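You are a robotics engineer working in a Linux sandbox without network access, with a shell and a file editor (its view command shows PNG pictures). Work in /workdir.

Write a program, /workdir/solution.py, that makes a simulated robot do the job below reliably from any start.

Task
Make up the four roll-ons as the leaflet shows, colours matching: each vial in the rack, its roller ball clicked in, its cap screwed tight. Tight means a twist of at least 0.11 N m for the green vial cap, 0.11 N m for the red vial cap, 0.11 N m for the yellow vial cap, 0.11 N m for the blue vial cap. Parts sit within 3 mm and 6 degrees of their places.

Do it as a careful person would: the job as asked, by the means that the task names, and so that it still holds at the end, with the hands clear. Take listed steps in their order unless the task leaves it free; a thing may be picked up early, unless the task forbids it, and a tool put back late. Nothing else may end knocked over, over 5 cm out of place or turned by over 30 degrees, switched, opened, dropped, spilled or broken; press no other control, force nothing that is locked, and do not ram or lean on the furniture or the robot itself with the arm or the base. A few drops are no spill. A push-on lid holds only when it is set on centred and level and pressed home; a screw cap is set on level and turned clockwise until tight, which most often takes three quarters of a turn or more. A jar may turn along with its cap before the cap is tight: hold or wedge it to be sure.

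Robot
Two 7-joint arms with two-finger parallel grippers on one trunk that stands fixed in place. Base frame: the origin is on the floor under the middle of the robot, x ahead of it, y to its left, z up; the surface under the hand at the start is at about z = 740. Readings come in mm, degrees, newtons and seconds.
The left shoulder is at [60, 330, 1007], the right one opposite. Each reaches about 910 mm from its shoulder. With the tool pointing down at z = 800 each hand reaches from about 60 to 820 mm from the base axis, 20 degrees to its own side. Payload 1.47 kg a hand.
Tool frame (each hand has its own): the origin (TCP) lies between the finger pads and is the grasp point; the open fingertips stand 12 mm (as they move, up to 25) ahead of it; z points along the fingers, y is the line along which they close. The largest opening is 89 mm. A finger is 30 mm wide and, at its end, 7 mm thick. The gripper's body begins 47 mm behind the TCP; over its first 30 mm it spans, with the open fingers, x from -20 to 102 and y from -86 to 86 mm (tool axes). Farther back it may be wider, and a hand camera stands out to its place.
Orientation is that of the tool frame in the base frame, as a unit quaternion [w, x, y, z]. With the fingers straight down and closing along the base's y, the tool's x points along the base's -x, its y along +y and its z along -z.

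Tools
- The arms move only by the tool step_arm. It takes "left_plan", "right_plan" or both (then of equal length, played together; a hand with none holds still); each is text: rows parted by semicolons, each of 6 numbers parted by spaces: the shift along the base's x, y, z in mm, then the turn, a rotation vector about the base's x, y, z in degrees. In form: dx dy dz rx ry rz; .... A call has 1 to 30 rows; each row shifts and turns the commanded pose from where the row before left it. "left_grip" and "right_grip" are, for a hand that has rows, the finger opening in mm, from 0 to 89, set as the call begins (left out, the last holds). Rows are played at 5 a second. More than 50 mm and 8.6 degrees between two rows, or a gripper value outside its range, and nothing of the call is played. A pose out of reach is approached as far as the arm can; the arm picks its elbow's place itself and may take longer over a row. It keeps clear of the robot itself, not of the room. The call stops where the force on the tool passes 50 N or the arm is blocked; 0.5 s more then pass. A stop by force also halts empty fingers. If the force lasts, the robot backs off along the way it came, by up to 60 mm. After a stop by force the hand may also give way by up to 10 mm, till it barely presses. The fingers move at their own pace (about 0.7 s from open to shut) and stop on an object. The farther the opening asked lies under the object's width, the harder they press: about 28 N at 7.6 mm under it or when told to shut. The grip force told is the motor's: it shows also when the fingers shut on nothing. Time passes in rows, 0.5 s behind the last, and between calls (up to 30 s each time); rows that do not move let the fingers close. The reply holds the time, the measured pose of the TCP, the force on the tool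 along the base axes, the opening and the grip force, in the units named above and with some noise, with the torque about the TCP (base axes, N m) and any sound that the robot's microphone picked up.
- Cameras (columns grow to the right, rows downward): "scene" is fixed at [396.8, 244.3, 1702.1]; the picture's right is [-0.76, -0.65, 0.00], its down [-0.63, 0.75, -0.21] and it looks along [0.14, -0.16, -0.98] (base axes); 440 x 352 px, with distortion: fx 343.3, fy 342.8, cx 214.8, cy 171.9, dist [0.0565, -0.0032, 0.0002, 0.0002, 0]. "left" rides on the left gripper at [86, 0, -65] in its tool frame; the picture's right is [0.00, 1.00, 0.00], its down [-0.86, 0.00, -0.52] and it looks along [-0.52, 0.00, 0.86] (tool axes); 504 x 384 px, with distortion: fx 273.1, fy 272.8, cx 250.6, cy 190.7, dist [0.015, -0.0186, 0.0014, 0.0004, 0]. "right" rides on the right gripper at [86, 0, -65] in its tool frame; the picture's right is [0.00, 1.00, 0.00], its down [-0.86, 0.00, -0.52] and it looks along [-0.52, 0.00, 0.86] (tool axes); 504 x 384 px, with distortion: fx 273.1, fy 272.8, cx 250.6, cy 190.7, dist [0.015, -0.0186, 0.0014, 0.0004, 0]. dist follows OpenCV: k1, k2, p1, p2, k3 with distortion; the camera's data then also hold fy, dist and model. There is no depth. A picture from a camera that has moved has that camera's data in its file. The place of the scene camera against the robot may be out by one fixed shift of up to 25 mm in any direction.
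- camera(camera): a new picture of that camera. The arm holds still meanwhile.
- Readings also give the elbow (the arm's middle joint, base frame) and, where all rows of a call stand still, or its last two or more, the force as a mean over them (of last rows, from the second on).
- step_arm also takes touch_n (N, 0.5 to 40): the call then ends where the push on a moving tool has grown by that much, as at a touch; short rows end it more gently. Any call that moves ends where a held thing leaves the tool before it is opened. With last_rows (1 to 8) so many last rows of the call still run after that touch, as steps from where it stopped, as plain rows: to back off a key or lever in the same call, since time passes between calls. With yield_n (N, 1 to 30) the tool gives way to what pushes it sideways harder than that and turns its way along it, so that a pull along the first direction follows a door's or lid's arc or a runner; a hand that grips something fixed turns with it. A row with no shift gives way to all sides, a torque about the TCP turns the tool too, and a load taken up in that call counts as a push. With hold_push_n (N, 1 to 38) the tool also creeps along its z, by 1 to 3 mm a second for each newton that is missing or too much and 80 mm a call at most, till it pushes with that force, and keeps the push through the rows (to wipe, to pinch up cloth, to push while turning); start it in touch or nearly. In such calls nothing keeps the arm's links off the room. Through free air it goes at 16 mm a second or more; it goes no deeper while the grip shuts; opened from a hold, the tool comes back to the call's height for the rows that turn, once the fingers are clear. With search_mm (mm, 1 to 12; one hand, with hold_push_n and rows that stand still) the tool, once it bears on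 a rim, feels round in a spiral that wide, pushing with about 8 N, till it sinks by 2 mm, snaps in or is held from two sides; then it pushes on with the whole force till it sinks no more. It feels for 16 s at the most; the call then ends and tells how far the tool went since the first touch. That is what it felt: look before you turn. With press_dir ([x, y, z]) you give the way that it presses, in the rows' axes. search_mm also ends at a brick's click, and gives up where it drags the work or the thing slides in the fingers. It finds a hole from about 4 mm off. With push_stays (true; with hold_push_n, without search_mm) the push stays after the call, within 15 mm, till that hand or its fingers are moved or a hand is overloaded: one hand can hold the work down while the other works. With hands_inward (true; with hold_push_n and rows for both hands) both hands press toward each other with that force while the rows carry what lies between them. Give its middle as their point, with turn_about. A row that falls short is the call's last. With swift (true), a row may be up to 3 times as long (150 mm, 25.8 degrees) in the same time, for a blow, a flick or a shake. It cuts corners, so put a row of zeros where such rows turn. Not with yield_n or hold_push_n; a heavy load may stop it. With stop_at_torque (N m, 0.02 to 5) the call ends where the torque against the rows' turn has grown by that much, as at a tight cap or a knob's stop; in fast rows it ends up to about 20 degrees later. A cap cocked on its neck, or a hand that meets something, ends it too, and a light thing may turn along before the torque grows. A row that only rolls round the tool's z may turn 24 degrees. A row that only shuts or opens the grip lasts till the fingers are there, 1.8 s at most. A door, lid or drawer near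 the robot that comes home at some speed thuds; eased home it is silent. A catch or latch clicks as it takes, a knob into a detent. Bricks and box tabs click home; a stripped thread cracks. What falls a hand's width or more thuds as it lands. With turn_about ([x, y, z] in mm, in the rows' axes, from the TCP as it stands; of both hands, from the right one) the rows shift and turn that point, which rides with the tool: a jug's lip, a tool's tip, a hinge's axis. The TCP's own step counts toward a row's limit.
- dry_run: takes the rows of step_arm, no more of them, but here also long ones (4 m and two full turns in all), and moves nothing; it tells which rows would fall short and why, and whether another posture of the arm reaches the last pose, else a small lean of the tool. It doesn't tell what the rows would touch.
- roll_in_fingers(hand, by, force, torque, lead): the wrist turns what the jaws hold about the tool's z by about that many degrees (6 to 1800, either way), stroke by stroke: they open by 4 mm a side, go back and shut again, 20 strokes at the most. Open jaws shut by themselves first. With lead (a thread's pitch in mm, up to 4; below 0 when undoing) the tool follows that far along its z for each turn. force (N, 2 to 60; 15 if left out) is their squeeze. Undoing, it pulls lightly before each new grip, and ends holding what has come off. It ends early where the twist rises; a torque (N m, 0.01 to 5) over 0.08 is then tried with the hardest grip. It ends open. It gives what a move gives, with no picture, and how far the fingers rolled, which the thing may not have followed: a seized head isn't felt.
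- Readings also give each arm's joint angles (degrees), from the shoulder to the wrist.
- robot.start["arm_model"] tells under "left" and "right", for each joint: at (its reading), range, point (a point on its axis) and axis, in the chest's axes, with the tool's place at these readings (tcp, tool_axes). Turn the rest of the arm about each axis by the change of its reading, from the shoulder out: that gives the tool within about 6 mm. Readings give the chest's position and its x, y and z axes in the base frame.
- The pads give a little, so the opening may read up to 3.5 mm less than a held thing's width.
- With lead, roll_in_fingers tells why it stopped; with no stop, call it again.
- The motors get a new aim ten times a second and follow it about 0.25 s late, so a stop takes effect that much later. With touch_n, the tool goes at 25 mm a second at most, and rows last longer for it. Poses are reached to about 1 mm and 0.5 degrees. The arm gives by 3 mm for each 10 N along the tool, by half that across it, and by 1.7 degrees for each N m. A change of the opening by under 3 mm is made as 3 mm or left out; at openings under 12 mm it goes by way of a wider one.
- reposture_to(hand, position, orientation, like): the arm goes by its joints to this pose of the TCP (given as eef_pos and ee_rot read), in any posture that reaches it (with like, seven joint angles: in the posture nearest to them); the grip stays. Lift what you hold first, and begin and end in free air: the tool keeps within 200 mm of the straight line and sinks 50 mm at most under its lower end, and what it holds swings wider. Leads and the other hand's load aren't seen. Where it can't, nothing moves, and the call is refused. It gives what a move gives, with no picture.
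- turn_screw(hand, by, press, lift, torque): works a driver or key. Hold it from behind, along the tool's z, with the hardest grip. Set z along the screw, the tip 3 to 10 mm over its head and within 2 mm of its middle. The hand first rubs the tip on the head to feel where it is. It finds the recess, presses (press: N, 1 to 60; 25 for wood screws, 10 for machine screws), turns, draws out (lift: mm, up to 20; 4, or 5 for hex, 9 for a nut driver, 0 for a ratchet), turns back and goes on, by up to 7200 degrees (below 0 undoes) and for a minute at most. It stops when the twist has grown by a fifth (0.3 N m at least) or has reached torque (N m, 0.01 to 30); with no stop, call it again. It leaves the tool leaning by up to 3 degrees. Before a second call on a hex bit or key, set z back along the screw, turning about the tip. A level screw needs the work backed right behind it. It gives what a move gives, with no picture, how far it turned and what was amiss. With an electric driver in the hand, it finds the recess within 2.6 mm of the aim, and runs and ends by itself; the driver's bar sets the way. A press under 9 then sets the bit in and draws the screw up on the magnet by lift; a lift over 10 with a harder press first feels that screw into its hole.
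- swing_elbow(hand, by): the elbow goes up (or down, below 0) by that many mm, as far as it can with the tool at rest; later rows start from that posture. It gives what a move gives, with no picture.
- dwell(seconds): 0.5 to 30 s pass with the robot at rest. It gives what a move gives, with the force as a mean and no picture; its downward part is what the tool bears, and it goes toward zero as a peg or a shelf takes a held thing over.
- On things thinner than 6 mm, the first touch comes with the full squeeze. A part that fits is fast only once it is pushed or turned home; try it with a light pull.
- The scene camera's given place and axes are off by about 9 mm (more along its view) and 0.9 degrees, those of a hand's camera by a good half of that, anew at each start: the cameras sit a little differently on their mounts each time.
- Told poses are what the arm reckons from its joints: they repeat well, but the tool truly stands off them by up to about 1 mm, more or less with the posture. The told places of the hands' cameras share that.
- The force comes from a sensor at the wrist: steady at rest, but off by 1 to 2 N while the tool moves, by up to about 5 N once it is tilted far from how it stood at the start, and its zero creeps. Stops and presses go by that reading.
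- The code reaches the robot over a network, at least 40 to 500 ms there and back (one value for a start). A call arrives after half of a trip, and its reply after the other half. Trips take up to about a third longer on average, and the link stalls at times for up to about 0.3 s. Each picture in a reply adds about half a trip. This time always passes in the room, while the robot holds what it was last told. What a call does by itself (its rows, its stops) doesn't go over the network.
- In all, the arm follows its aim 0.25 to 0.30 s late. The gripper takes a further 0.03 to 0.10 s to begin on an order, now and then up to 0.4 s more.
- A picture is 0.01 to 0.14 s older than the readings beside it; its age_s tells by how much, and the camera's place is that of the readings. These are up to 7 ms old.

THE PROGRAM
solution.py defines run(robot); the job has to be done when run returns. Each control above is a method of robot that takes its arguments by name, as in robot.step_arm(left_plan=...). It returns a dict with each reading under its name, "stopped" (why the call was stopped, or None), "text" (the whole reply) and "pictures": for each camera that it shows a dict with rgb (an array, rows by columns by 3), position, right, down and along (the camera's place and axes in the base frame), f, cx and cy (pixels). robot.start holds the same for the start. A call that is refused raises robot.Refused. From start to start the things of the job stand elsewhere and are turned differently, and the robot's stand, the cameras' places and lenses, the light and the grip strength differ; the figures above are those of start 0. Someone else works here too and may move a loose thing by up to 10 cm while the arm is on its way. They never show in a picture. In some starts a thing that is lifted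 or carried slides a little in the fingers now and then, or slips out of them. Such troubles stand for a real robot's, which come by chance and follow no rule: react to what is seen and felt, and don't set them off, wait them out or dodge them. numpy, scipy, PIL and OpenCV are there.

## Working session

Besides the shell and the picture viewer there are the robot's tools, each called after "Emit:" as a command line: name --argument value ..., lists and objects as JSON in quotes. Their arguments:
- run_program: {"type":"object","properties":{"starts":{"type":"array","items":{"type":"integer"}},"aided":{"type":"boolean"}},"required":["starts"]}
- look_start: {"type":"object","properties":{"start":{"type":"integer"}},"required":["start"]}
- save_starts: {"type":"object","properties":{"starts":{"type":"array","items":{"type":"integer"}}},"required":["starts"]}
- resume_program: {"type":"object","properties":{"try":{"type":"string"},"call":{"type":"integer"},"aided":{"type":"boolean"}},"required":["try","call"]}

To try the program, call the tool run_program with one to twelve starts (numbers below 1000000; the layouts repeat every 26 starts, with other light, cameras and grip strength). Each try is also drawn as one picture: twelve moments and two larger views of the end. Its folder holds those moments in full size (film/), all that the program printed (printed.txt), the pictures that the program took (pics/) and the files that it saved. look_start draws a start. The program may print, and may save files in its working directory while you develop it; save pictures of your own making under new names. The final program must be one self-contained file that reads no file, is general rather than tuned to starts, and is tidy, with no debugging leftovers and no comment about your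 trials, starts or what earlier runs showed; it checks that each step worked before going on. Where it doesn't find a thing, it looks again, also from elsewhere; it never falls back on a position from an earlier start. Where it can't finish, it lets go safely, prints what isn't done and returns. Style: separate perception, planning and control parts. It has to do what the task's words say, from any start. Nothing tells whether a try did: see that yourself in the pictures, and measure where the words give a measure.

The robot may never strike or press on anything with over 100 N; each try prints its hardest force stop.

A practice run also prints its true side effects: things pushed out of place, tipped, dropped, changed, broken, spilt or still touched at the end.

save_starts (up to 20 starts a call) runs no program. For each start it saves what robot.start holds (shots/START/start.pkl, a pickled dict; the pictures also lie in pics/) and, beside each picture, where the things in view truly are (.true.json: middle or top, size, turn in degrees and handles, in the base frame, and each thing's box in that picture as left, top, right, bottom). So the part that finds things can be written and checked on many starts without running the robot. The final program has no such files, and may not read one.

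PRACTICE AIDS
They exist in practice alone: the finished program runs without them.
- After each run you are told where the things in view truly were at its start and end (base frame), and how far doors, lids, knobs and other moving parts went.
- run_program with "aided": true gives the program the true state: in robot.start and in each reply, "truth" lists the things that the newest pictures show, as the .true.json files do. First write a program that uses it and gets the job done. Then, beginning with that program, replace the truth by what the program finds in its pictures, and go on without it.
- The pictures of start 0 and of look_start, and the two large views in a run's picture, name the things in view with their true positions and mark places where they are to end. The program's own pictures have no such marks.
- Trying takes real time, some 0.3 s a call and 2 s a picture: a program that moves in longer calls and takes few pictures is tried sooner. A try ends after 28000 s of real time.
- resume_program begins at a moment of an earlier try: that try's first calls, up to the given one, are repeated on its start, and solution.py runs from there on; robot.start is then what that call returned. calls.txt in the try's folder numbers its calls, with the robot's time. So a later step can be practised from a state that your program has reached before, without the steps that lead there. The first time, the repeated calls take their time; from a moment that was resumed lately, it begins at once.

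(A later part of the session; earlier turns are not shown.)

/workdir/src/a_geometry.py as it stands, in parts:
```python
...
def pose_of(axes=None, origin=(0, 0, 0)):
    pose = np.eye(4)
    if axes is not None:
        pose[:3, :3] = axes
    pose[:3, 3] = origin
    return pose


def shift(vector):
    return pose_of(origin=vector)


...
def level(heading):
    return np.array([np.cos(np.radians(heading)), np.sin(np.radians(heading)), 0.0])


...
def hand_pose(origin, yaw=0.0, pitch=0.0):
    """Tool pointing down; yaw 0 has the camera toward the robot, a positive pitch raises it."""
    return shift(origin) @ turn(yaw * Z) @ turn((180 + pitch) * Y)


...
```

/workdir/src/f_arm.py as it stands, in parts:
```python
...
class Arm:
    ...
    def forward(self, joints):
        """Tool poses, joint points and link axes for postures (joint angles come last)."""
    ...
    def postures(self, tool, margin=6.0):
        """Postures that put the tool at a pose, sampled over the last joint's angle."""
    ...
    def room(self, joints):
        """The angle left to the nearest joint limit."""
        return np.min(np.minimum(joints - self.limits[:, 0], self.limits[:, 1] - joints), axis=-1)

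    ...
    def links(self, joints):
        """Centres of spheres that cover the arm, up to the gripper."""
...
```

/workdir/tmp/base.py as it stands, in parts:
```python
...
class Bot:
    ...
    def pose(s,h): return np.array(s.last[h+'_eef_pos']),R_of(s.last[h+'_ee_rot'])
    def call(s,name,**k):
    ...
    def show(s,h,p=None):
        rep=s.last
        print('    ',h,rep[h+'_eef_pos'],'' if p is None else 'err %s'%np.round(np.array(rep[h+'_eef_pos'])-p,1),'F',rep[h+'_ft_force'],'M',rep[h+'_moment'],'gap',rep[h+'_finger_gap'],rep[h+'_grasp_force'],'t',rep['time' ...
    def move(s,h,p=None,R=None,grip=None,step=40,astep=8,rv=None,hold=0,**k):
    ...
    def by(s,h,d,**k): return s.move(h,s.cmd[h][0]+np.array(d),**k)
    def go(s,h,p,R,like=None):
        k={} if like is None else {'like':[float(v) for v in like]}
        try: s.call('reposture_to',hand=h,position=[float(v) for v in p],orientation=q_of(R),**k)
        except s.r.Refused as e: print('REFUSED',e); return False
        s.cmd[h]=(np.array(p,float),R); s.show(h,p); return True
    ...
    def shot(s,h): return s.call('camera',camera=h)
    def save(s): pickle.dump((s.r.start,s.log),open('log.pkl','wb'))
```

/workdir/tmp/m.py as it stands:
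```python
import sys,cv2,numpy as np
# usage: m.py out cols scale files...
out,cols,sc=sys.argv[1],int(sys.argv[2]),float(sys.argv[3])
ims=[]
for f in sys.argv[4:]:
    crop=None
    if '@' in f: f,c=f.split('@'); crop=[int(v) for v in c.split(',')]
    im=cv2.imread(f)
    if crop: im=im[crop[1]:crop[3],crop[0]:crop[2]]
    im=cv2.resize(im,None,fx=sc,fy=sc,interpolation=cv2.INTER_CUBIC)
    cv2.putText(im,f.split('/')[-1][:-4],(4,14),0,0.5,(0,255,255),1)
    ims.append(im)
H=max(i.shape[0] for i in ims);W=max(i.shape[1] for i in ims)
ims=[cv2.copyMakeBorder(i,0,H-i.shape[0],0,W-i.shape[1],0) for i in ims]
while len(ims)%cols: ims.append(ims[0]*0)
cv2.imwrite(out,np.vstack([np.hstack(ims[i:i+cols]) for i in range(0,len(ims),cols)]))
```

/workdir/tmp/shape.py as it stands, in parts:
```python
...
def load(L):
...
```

```bash
cd /workdir; cat > tmp/xb.py <<'E'

class XB(Bot):
    def __init__(s,robot):
        Bot.__init__(s,robot); st=pickle.load(open('/workdir/shots/0/start.pkl','rb'))
        ch=pose_of(np.array(st['chest axes']).T,st['chest position'])
        s.arm={h:Arm(st['arm_model'][h],ch) for h in HANDS}
    def q(s,h): return np.array(s.last[h+'_joint angles'])
    def post(s,h,P):
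        a=s.arm[h]; Q=a.postures(P); low=(a.links(Q)[...,2]-a.LINK_RADII).min(1); el=a.forward(Q)[1][:,3,2]
        c=np.abs(Q-s.q(h)).max(1)*.3+np.maximum(0,30-a.room(Q))*3+1e3*(low<785)-.3*el
        q=Q[c.argmin()]; print('   want',q.round().astype(int).tolist()); return s.go(h,P[:3,3],P[:3,:3],q)
    def to(s,h,P,**k): return s.move(h,P[:3,3],P[:3,:3],**k)
    def fine(s,h,P):
        s.to(h,P,hold=2)
        e=P[:3,3]-s.pose(h)[0]
        if np.linalg.norm(e)>.3: s.by(h,e,hold=2)
    def truth(s,*keys):
        r=s.shot('scene')
        for t in r['truth']:
            if any(k in t['name'] for k in keys): print('   T',t['name'],t['centre'],t.get('yaw'),t.get('tilt'))
RK=pickle.load(open('/workdir/tmp/cal2.pkl','rb'))[1]
E
cat > tmp/x.py <<'E'
def run(robot):
  b=XB(robot); h='left'
  try:
    for col,xy,yaw in [('yellow',(504.1,288.7),0),('red',(553,244),49),('green',(691,288),44)]:
        P=hand_pose((*xy,811.5),yaw)
        b.post(h,shift(70*Z)@P); b.by(h,[0,0,0],grip=40); b.to(h,P); b.by(h,[0,0,0],grip=0); b.by(h,[0,0,90])
        G=RK@shift((POCKET_X[col],10,0))@hand_pose((0,0,63.5),0)
        b.post(h,shift(60*Z)@G); b.fine(h,G@shift(-4*Z))
        b.to(h,G@shift(35*Z),touch_n=6,step=3); b.call('dwell',seconds=.5); b.show(h)
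        if col=='green':
            for i in range(4): b.by(h,[0,0,-1.5],hold=2); b.truth('rack')
            b.by(h,[0,0,6],hold=2)
        b.by(h,[0,0,0],grip=36); b.by(h,[0,0,60]); b.shot(h); b.truth('rack',col[:0]+'oil')
    # roller
    c=np.array([723.7,210.9,755.5]); d=level(90.9); bottom=c-3*d
    P=hand_pose(bottom+17.5*d,-89.1); P[2,3]=749+25.4
    b.by(h,[0,0,80])
    b.post(h,shift(130*Z)@P); b.by(h,[0,0,0],grip=27); b.fine(h,shift(20*Z)@P); b.shot(h); b.to(h,P,touch_n=4,step=4); b.shot(h); b.by(h,[0,0,0],grip=0); b.shot(h); b.by(h,[0,0,170]); b.shot(h)
    b.truth('red roller')
  finally: b.save()
E
cat src/a_* src/b_* src/c_* src/f_* tmp/base.py tmp/xb.py tmp/x.py > solution.py
```

```text
(no output)
```

Emit:
run_program --starts '[0]' --aided true

```text
start 0: the program ran to its end; ended at 94 s after 63 calls; force stops 0; side effects: ro ball1 is still touched; picture: runs/006_start0/film.png
truly, at the start (base frame, mm): vial rack middle [524.0, 25.0, 764.0], turned -7.0 degrees; rosemary oil vial middle [691.0, 288.0, 784.0], turned -46.0 degrees; hibiscus oil vial middle [553.0, 244.0, 784.0], turned 49.0 degrees; argan oil vial middle [504.0, 289.0, 784.0], turned -85.0 degrees; mint oil vial middle [618.0, 272.0, 784.0], turned 55.0 degrees; green roller ball middle [738.0, 261.0, 755.0], turned 96.0 degrees; green vial cap middle [742.0, 12.0, 760.0], turned -173.0 degrees; red roller ball middle [723.0, 211.0, 755.0], turned -2.0 degrees; red vial cap middle [526.0, -164.0, 760.0], turned 137.0 degrees; yellow roller ball middle [724.0, -86.0, 755.0], turned 14.0 degrees; yellow vial cap middle [491.0, -118.0, 760.0], turned -145.0 degrees; blue roller ball middle [724.0, 93.0, 755.0], turned -45.0 degrees; blue vial cap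 middle [594.0, -271.0, 752.0], turned -148.0 degrees; roll-on kit board middle [618.0, 60.0, 749.0], turned -90.0 degrees
truly, at the end (base frame, mm): vial rack middle [524.0, 25.0, 764.0], turned -7.0 degrees; rosemary oil vial middle [450.0, 45.0, 793.0], turned -97.0 degrees; hibiscus oil vial middle [500.0, 39.0, 794.0], turned -7.0 degrees; argan oil vial middle [550.0, 32.0, 795.0], turned -98.0 degrees; mint oil vial middle [618.0, 272.0, 784.0], turned 55.0 degrees; green roller ball middle [738.0, 261.0, 755.0], turned 96.0 degrees; green vial cap middle [742.0, 12.0, 760.0], turned -173.0 degrees; red roller ball middle [723.0, 211.0, 926.0], turned -2.0 degrees; red vial cap middle [526.0, -164.0, 760.0], turned 137.0 degrees; yellow roller ball middle [724.0, -86.0, 755.0], turned 14.0 degrees; yellow vial cap middle [491.0, -118.0, 760.0], turned -145.0 degrees; blue roller ball middle [724.0, 93.0, 755.0], turned -45.0 degrees; blue vial cap middle [594.0, -271.0, 752.0], turned -148.0 degrees; roll-on leaflet middle [877.0, 68.0, 873.0], turned -92.0 degrees; roll-on kit board middle [618.0, 60.0, 749.0], turned -90.0 degrees
0.01, 0.01] gap 24.1 28.1 t 66.7 q [151, -33, -110, 122, -41, 52, -123]
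   T vial rack [524.0, 25.0, 764.0] -7.0 1
## 44 step_arm {} real 3.2 
     left [449.7, 45.0, 833.5] err [0.  0.5 1.1] F [0.0, 0.1, -0.4] M [-0.01, 0.0, 0.01] gap 24.1 27.8 t 68.8 q [151, -33, -111, 122, -41, 52, -123]
   T vial rack [524.0, 25.0, 764.0] -7.0 1
## 46 step_arm {} real 2.5 
     left [449.8, 45.1, 838.4] err [0.1 0.6 0. ] F [-1.3, 0.0, -0.8] M [-0.04, 0.04, 0.01] gap 24.1 28.0 t 71.0 q [151, -33, -110, 122, -40, 52, -123]
## 47 step_arm {'left_grip': 36} real 2.1 
     left [449.9, 45.1, 838.5] err [0.2 0.6 0.1] F [-0.2, 0.1, -0.1] M [-0.02, -0.04, 0.0] gap 36.0 0.0 t 72.4 q [151, -32, -110, 122, -40, 52, -123]
## 48 step_arm {} real 0.9 
     left [450.6, 46.0, 899.0] err [0.9 1.5 0.6] F [0.0, 0.4, -0.3] M [-0.05, -0.02, -0.01] gap 36.0 0.0 t 73.7 q [143, -28, -100, 120, -33, 59, -127]
   T vial rack [524.0, 25.0, 764.0] -7.0 1
   T rosemary oil vial [450.0, 45.0, 793.0] -97.0 1
   T hibiscus oil vial [500.0, 39.0, 794.0] -7.0 1
   T argan oil vial [550.0, 32.0, 795.0] -98.0 1
   T mint oil vial [618.0, 272.0, 784.0] 55.0 0
## 51 step_arm {} real 1.1 
     left [450.2, 45.0, 979.0] err [0.5 0.5 0.6] F [0.2, 0.0, -0.5] M [0.01, 0.01, 0.0] gap 36.0 0.1 t 76.3 q [135, -25, -88, 112, -27, 70, -131]
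   want [19, 47, -17, 61, 13, 74, 94]
## 52 reposture_to {'hand': 'left'} real 4.0 
     left [723.8, 224.9, 904.7] err [ 0.3 -0.5  0.3] F [0.0, 0.1, 0.0] M [-0.02, -0.02, 0.01] gap 36.0 0.0 t 81.9 q [19, 46, -18, 61, 14, 74, 94]
## 53 step_arm {'left_grip': 27} real 1.1 
     left [723.5, 224.8, 904.3] err [ 0.  -0.6 -0.1] F [-0.2, 0.2, -0.1] M [-0.03, -0.04, 0.01] gap 26.7 0.0 t 83.2 q [19, 46, -18, 62, 14, 74, 94]
## 54 step_arm {} real 1.4 
     left [723.3, 225.5, 794.4] err [-0.2  0.1  0. ] F [0.0, 0.2, 0.2] M [-0.03, -0.01, 0.01] gap 26.7 0.1 t 85.2 q [20, 52, -17, 69, 15, 60, 92]
## 56 step_arm {'touch_n': 4} real 1.5 
     left [723.4, 225.4, 773.9] err [-0.1  0.  -0.5] F [-0.1, 0.1, 0.1] M [-0.01, -0.02, 0.0] gap 26.7 0.0 t 87.8 q [19, 54, -16, 70, 16, 58, 92]
## 58 step_arm {'left_grip': 0} real 1.8 
     left [723.4, 225.4, 774.1] err [-0.1  0.  -0.3] F [-0.2, 0.2, 0.1] M [-0.02, -0.03, 0.0] gap 14.9 28.4 t 90.0 q [19, 54, -16, 70, 16, 58, 92]
## 60 step_arm {} real 2.3 
     left [722.8, 225.5, 944.9] err [-0.7  0.1  0.5] F [-0.1, 0.1, 0.0] M [-0.01, -0.04, 0.01] gap 14.9 27.6 t 92.7 q [18, 46, -18, 56, 13, 80, 94]
   T red roller ball [723.0, 211.0, 926.0] -2.0 90
```

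```bash
cd /workdir; sed -n '11,22p;58,72p' runs/006_start0/printed.txt | cut -c1-190; P=runs/006_start0/pics; python3 tmp/m.py tmp/a.png 3 1.3 $(ls $P/*left.png | tail -7 | sed 2d)
```

```text
     left [503.7, 288.7, 902.0] err [-0.4  0.   0.5] F [0.0, 0.1, -0.6] M [-0.01, -0.02, 0.0] gap 24.1 28.3 t 8.4 q [100, -33, -87, 126, -38, 62, -146]
   want [5, 25, 32, 98, -15, 60, -146]
REFUSED it found no way there; nothing moved
## 6 step_arm {} real 3.0 
     left [549.1, 32.2, 848.0] err [ 0.5 -0.1 -0.5] F [0.1, 0.2, -0.4] M [-0.03, 0.01, 0.0] gap 24.1 27.9 t 11.6 q [162, -46, -117, 100, -46, 64, -128]
## 7 step_arm {} real 2.0 
     left [549.0, 32.4, 848.1] err [ 0.9 -0.1 -0.9] F [0.2, 0.1, -0.4] M [-0.01, 0.02, 0.0] gap 24.1 27.7 t 13.2 q [161, -46, -117, 100, -46, 64, -128]
## 8 step_arm {'touch_n': 6} real 5.3 stopped in row 12 (left hand): the force on the tool changed by as much as was asked; the commanded pose now lies on the row's line, as far along as the
     left [549.1, 32.2, 822.7] err [-0.1  0.1 13.2] F [0.1, 0.0, 0.3] M [0.01, 0.0, 0.01] gap 24.1 27.6 t 16.5 q [162, -48, -118, 100, -49, 61, -126]
## 9 dwell {'seconds': 0.5} real 2.3 
     left [549.1, 32.2, 822.7]  F [0.1, 0.2, 0.0] M [-0.01, -0.02, 0.01] gap 24.1 28.2 t 18.0 q [162, -48, -118, 100, -49, 61, -126]
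## 10 step_arm {'left_grip': 36} real 2.0 
   T rosemary oil vial [691.0, 288.0, 784.0] -46.0 0
   T hibiscus oil vial [500.0, 38.0, 794.0] -7.0 1
   T argan oil vial [550.0, 32.0, 795.0] -98.0 1
   T mint oil vial [618.0, 272.0, 784.0] 55.0 0
   want [143, -57, -112, 77, -53, 79, -106]
## 28 reposture_to {'hand': 'left'} real 1.3 
     left [691.3, 289.9, 881.7] err [0.3 1.9 0.2] F [-0.1, 0.2, -0.2] M [-0.02, -0.03, 0.01] gap 36.0 0.0 t 45.3 q [143, -58, -111, 77, -54, 80, -106]
## 29 step_arm {'left_grip': 40} real 1.0 
     left [690.8, 288.3, 881.6] err [-0.2  0.3  0.1] F [0.1, 0.2, 0.1] M [-0.03, -0.01, 0.01] gap 39.9 0.1 t 47.0 q [143, -58, -111, 77, -54, 80, -106]
## 30 step_arm {} real 0.9 
     left [691.0, 287.7, 811.4] err [ 0.  -0.3 -0.1] F [0.2, 0.1, 0.5] M [-0.03, 0.01, 0.0] gap 39.9 0.1 t 48.4 q [143, -64, -114, 80, -58, 73, -103]
## 31 step_arm {'left_grip': 0} real 1.9 
     left [690.9, 287.8, 811.3] err [-0.1 -0.2 -0.2] F [-0.1, 0.2, 0.2] M [-0.03, -0.03, 0.0] gap 24.1 28.1 t 50.1 q [143, -64, -114, 80, -58, 73, -103]
## 32 step_arm {} real 2.5 
     left [691.0, 287.5, 901.8] err [ 0.  -0.5  0.3] F [-0.2, -0.3, -0.6] M [0.02, -0.04, 0.01] gap 24.1 27.8 t 51.8 q [143, -58, -109, 75, -54, 83, -106]
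```

View /workdir/tmp/a.png

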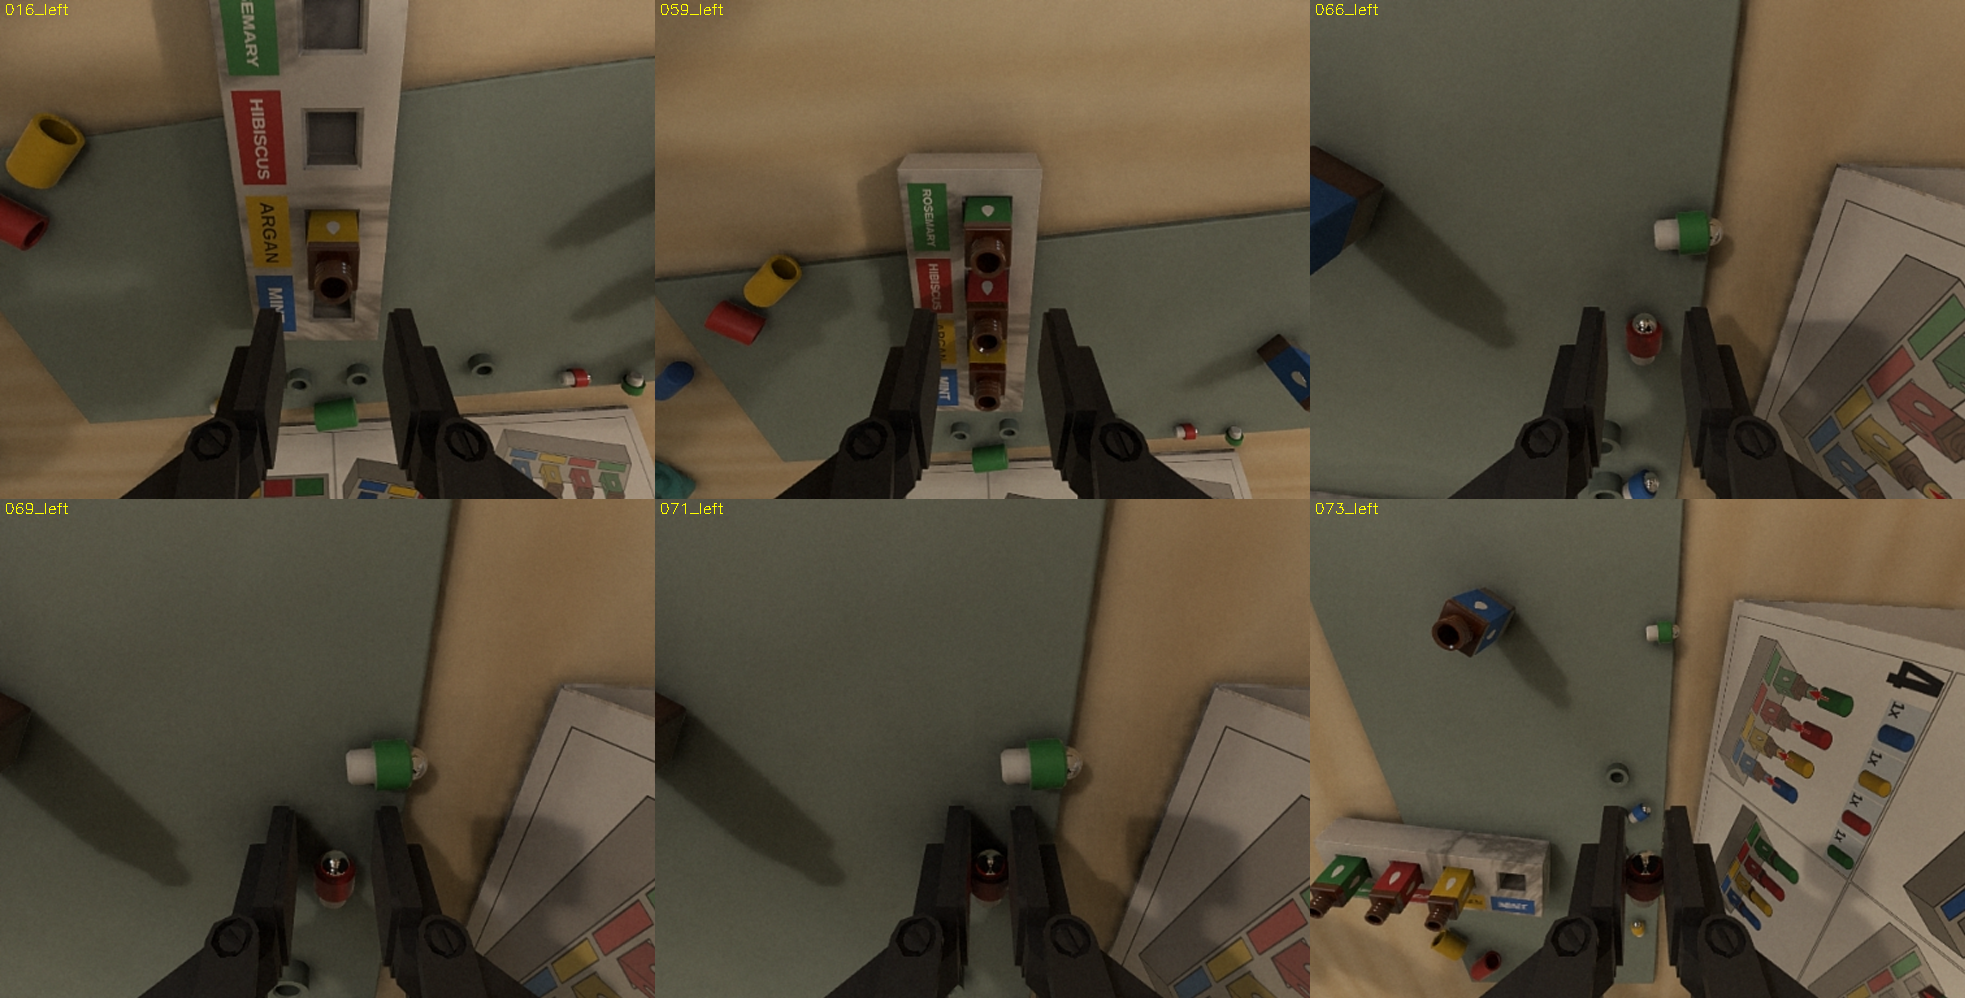

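```bash
cd /workdir; sed -n '1,5p;35,52p;73,96p' runs/006_start0/printed.txt | cut -c1-170; grep -n . runs/006_start0/calls.txt | tail -3
```

```text
   want [102, -32, -91, 127, -39, 59, -146]
## 1 reposture_to {'hand': 'left'} real 1.7 
     left [503.9, 288.6, 881.3] err [-0.2 -0.1 -0.2] F [-0.1, 0.3, -0.2] M [-0.04, -0.02, 0.01] gap 88.8 0.1 t 2.4 q [102, -33, -91, 127, -39, 59, -146]
## 2 step_arm {'left_grip': 40} real 0.9 
     left [503.8, 288.5, 881.6] err [-0.3 -0.2  0.1] F [-0.1, -0.2, -0.1] M [0.03, 0.0, 0.0] gap 40.3 0.1 t 4.0 q [102, -33, -91, 127, -39, 59, -146]
     left [552.6, 244.2, 881.5] err [-0.4  0.2  0. ] F [0.0, 0.0, 0.0] M [0.0, -0.01, 0.0] gap 39.9 0.1 t 25.3 q [132, -23, -117, 117, -25, 55, -104]
## 16 step_arm {} real 0.9 
     left [553.1, 243.5, 812.0] err [ 0.1 -0.5  0.5] F [0.2, 0.0, -0.1] M [-0.02, 0.02, 0.01] gap 39.9 0.0 t 26.7 q [139, -30, -126, 119, -34, 47, -98]
## 17 step_arm {'left_grip': 0} real 1.5 
     left [553.0, 243.6, 810.9] err [ 0.  -0.4 -0.6] F [0.0, 0.1, 0.0] M [-0.01, -0.01, 0.01] gap 24.1 28.3 t 28.0 q [139, -30, -126, 119, -34, 47, -97]
## 18 step_arm {} real 2.3 
     left [552.3, 243.7, 901.1] err [-0.7 -0.3 -0.4] F [0.2, 0.3, -0.7] M [-0.03, 0.0, 0.0] gap 24.1 28.0 t 29.6 q [130, -21, -115, 116, -23, 57, -105]
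   want [151, -38, -105, 108, -41, 66, -126]
## 19 reposture_to {'hand': 'left'} real 1.8 
     left [498.7, 37.5, 903.9] err [-0.4 -1.2  0.2] F [-0.1, -0.2, -0.6] M [0.02, -0.03, 0.01] gap 24.1 27.8 t 31.3 q [151, -39, -104, 108, -42, 67, -125]
## 20 step_arm {} real 1.8 
     left [498.6, 38.6, 847.4] err [-0.4 -0.1 -0.3] F [0.1, 0.2, -0.3] M [-0.03, 0.01, 0.0] gap 24.1 28.4 t 33.1 q [154, -43, -110, 111, -48, 61, -122]
## 21 step_arm {} real 1.7 
     left [498.8, 38.7, 847.6] err [-0.6 -0.1 -0.4] F [0.1, 0.3, -0.5] M [-0.03, 0.0, 0.0] gap 24.1 27.4 t 34.6 q [154, -43, -110, 111, -48, 61, -122]
## 22 step_arm {'touch_n': 6} real 4.4 stopped in row 12 (left hand): the force on the tool changed by as much as was asked; the commanded pose now lies on the row's line
     left [499.3, 38.5, 820.8] err [-0.3  0.  12.1] F [0.1, 0.5, 0.6] M [0.0, 0.0, 0.01] gap 24.1 27.7 t 38.0 q [156, -45, -113, 112, -50, 58, -121]
## 23 dwell {'seconds': 0.5} real 2.3 
     left [499.3, 38.3, 820.8]  F [0.1, 0.3, 0.2] M [0.0, -0.01, 0.0] gap 24.1 28.0 t 39.4 q [156, -45, -113, 112, -50, 58, -121]
   want [144, -24, -102, 120, -29, 58, -130]
## 33 reposture_to {'hand': 'left'} real 2.4 
     left [449.3, 45.0, 903.1] err [-0.2 -0.1  0.3] F [0.1, 0.2, -0.6] M [-0.02, 0.0, 0.01] gap 24.1 27.6 t 54.0 q [143, -27, -100, 119, -32, 59, -128]
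## 34 step_arm {} real 2.0 
     left [448.7, 45.1, 846.4] err [-0.7  0.  -0.4] F [-0.1, 0.0, -0.6] M [-0.02, -0.03, 0.0] gap 24.1 28.4 t 55.7 q [150, -31, -109, 122, -39, 53, -124]
## 35 step_arm {} real 1.8 
     left [450.4, 45.0, 847.3] err [ 0.2 -0.1  0. ] F [-0.1, 0.1, -0.5] M [-0.02, -0.03, 0.0] gap 24.1 27.7 t 57.3 q [150, -32, -109, 122, -39, 53, -124]
## 36 step_arm {'touch_n': 6} real 3.0 stopped in row 6 (left hand): the force on the tool changed by as much as was asked; the commanded pose now lies on the row's line,
     left [449.7, 44.5, 838.4] err [-0.4 -0.4 30.5] F [-1.1, 0.0, -0.4] M [-0.07, 0.08, 0.01] gap 24.1 27.9 t 59.3 q [151, -33, -110, 122, -40, 52, -123]
## 37 dwell {'seconds': 0.5} real 2.8 
     left [449.8, 44.5, 838.5]  F [-1.9, -0.2, -1.0] M [-0.04, 0.15, 0.02] gap 24.1 28.1 t 60.8 q [151, -33, -110, 122, -40, 52, -123]
## 38 step_arm {} real 2.9 
     left [449.9, 44.8, 838.0] err [0.2 0.3 1.1] F [-2.7, 0.1, 0.6] M [-0.02, 0.18, 0.03] gap 24.1 27.8 t 62.3 q [151, -33, -110, 122, -40, 52, -123]
   T vial rack [524.0, 25.0, 764.0] -7.0 1
## 40 step_arm {} real 3.6 
     left [450.0, 45.0, 835.9] err [0.3 0.5 0.5] F [-1.1, 0.2, -0.1] M [0.0, 0.01, 0.02] gap 24.1 27.6 t 64.5 q [151, -33, -110, 122, -40, 52, -123]
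   T vial rack [524.0, 25.0, 764.0] -7.0 1
## 42 step_arm {} real 3.5 
     left [449.7, 45.1, 834.4] err [0.  0.6 0.5] F [-0.1, 0.3, -0.3] M [-0.03, -0.01, 0.01] gap 24.1 28.1 t 66.7 q [151, -33, -110, 122, -41, 52, -123]
   T vial rack [524.0, 25.0, 764.0] -7.0 1
## 44 step_arm {} real 3.2 
     left [449.7, 45.0, 833.5] err [0.  0.5 1.1] F [0.0, 0.1, -0.4] M [-0.01, 0.0, 0.01] gap 24.1 27.8 t 68.8 q [151, -33, -111, 122, -41, 52, -123]
   T vial rack [524.0, 25.0, 764.0] -7.0 1
## 46 step_arm {} real 2.5 
60:60 92.7 s step_arm
61:61 93.1 s camera
62:62 93.8 s camera
```

```bash
cd /workdir; ls; ls src tmp runs; cat src/a_geometry.py src/b_models.py
```

```text
build.sh
pics
runs
shots
solution.py
src
start0
tmp
runs:
002_start1
004_start0
005_start0
006_start0

src:
a_geometry.py
b_models.py
c_vision.py
f_arm.py

tmp:
a.png
b.png
base.py
cal0.pkl
cal0.py
cal1.py
cal2.pkl
cal2.py
col.py
f.py
f2.py
kin.py
m.py
mont.py
s0_left.png
s0_right.png
s0_scene.png
scene_0.png
scene_12.png
scene_24.png
shape.py
t.py
tab.py
vl.py
x.py
xb.py
"""Makes up the four roll-ons: vials into the rack, roller balls clicked in, caps screwed tight.

Lengths are in mm, angles in degrees, forces in N. A pose is a 4 x 4 matrix, in the robot's base
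frame unless its name says otherwise. A part's frame has its origin in the middle of its lower end
(as it stands in the finished roll-on) and its z along its axis.
"""
import itertools
from dataclasses import dataclass, field

import cv2
import numpy as np
from scipy.ndimage import map_coordinates
from scipy.optimize import least_squares, minimize
from scipy.spatial.transform import Rotation


# ======================================================================================
# Geometry
# ======================================================================================

X, Y, Z = np.eye(3)


def unit(v):
    v = np.asarray(v, float)
    return v / np.maximum(np.linalg.norm(v, axis=-1, keepdims=True), 1e-12)


def pose_of(axes=None, origin=(0, 0, 0)):
    pose = np.eye(4)
    if axes is not None:
        pose[:3, :3] = axes
    pose[:3, 3] = origin
    return pose


def shift(vector):
    return pose_of(origin=vector)


def turn(rotation_vector, about=(0, 0, 0)):
    axes = cv2.Rodrigues(np.radians(np.asarray(rotation_vector, float)))[0]
    return pose_of(axes, about - axes @ about)


def twist(values):
    """Pose from a shift and a rotation vector, six numbers in all."""
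    return shift(values[:3]) @ turn(values[3:6])


def inverse(pose):
    return pose_of(pose[:3, :3].T, -pose[:3, :3].T @ pose[:3, 3])


def apply(pose, points):
    return np.asarray(points, float) @ pose[:3, :3].T + pose[:3, 3]


def rotation_between(start, end):
    """Rotation vector, in the base axes, that turns one pose's axes into another's."""
    return Rotation.from_matrix(end[:3, :3] @ start[:3, :3].T).as_rotvec(degrees=True)


def angle_between(a, b):
    return np.degrees(np.arccos(np.clip(np.sum(unit(a) * unit(b), axis=-1), -1, 1)))


def distance(a, b):
    return float(np.linalg.norm(np.asarray(a) - b))


def heading_of(vector):
    return np.degrees(np.arctan2(vector[1], vector[0]))


def level(heading):
    return np.array([np.cos(np.radians(heading)), np.sin(np.radians(heading)), 0.0])


def frame(z_axis, y_hint, origin=(0, 0, 0)):
    z_axis = unit(z_axis)
    x_axis = unit(np.cross(y_hint, z_axis))
    return pose_of(np.column_stack([x_axis, np.cross(z_axis, x_axis), z_axis]), origin)


def hand_pose(origin, yaw=0.0, pitch=0.0):
    """Tool pointing down; yaw 0 has the camera toward the robot, a positive pitch raises it."""
    return shift(origin) @ turn(yaw * Z) @ turn((180 + pitch) * Y)


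def ramp(x, zero, one):
    return np.clip((x - zero) / (one - zero), 0, 1)


# ======================================================================================
# What is known of the kit and of the gripper
# ======================================================================================

HANDS = ("left", "right")
COLOURS = ("green", "red", "yellow", "blue")        # in the order of the rack's pockets

TABLE_Z = 740.0
BOARD_SIZE = np.array([260.0, 580.0, 8.0])
RACK_SIZE = np.array([210.0, 80.0, 34.0])           # its frame lies in the middle of its top
POCKET_X = dict(zip(COLOURS, (-75.0, -25.0, 25.0, 75.0)))
POCKET_Y = 10.0
LABEL_Y, LABEL_SIZE = -24.0, (44.0, 22.0)

PAINT, GLASS, WHITE, PLAIN = 1, 2, 3, 0             # what a surface of a part looks like


@dataclass(frozen=True)
class Segment:
    """A slice of a part along its axis: round, or square with the radius as half its side."""
    low: float
    high: float
    radius: float
    look: int
    square: bool = False
    top_radius: float = None

    def outline(self):
        angles = np.radians(np.arange(45, 405, 90 if self.square else 15))
        ring = np.column_stack([np.cos(angles), np.sin(angles)]) * (2 ** 0.5 if self.square else 1)
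        ends = ((self.radius, self.low), (self.top_radius or self.radius, self.high))
        return np.vstack([np.column_stack([r * ring, np.full(len(ring), z)]) for r, z in ends])


@dataclass(frozen=True)
class Kind:
    name: str
    length: float
    radius: float
    painted_middle: float
    segments: tuple

    @property
    def square(self):
        return self.segments[0].square


VIAL = Kind("vial", 72.0, 12.0, 33.5, (
    Segment(0, 14, 12, GLASS, True), Segment(14, 53, 12, PAINT, True),
    Segment(53, 57, 12, GLASS, True), Segment(57, 72, 8.5, GLASS)))
ROLLER = Kind("roller ball", 24.0, 7.5, 14.0, (
    Segment(0, 9, 5, WHITE), Segment(9, 19, 7.5, PAINT), Segment(19, 23, 5, PLAIN, top_radius=3)))
CAP = Kind("cap", 35.0, 12.0, 17.5, (
    Segment(0, 33, 12, PAINT), Segment(33, 35, 12, PAINT, top_radius=10.5)))
KINDS = (VIAL, ROLLER, CAP)

OPEN = 89.0
PAD_HALF_WIDTH = 15.0
CAMERA_MOUNT = frame((-0.5173, 0, 0.8558), (-0.8558, 0, -0.5173), (86.26, 0, -64.65))


def fingertip(gap):
    """How far the fingertips stand ahead of the TCP at this opening."""
    return float(np.interp(gap, (0, 15, 24, 30, 40, 55, 70, 89),
                           (24.6, 25.5, 25.4, 25.1, 24.3, 22.4, 19.1, 12.6)))
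```

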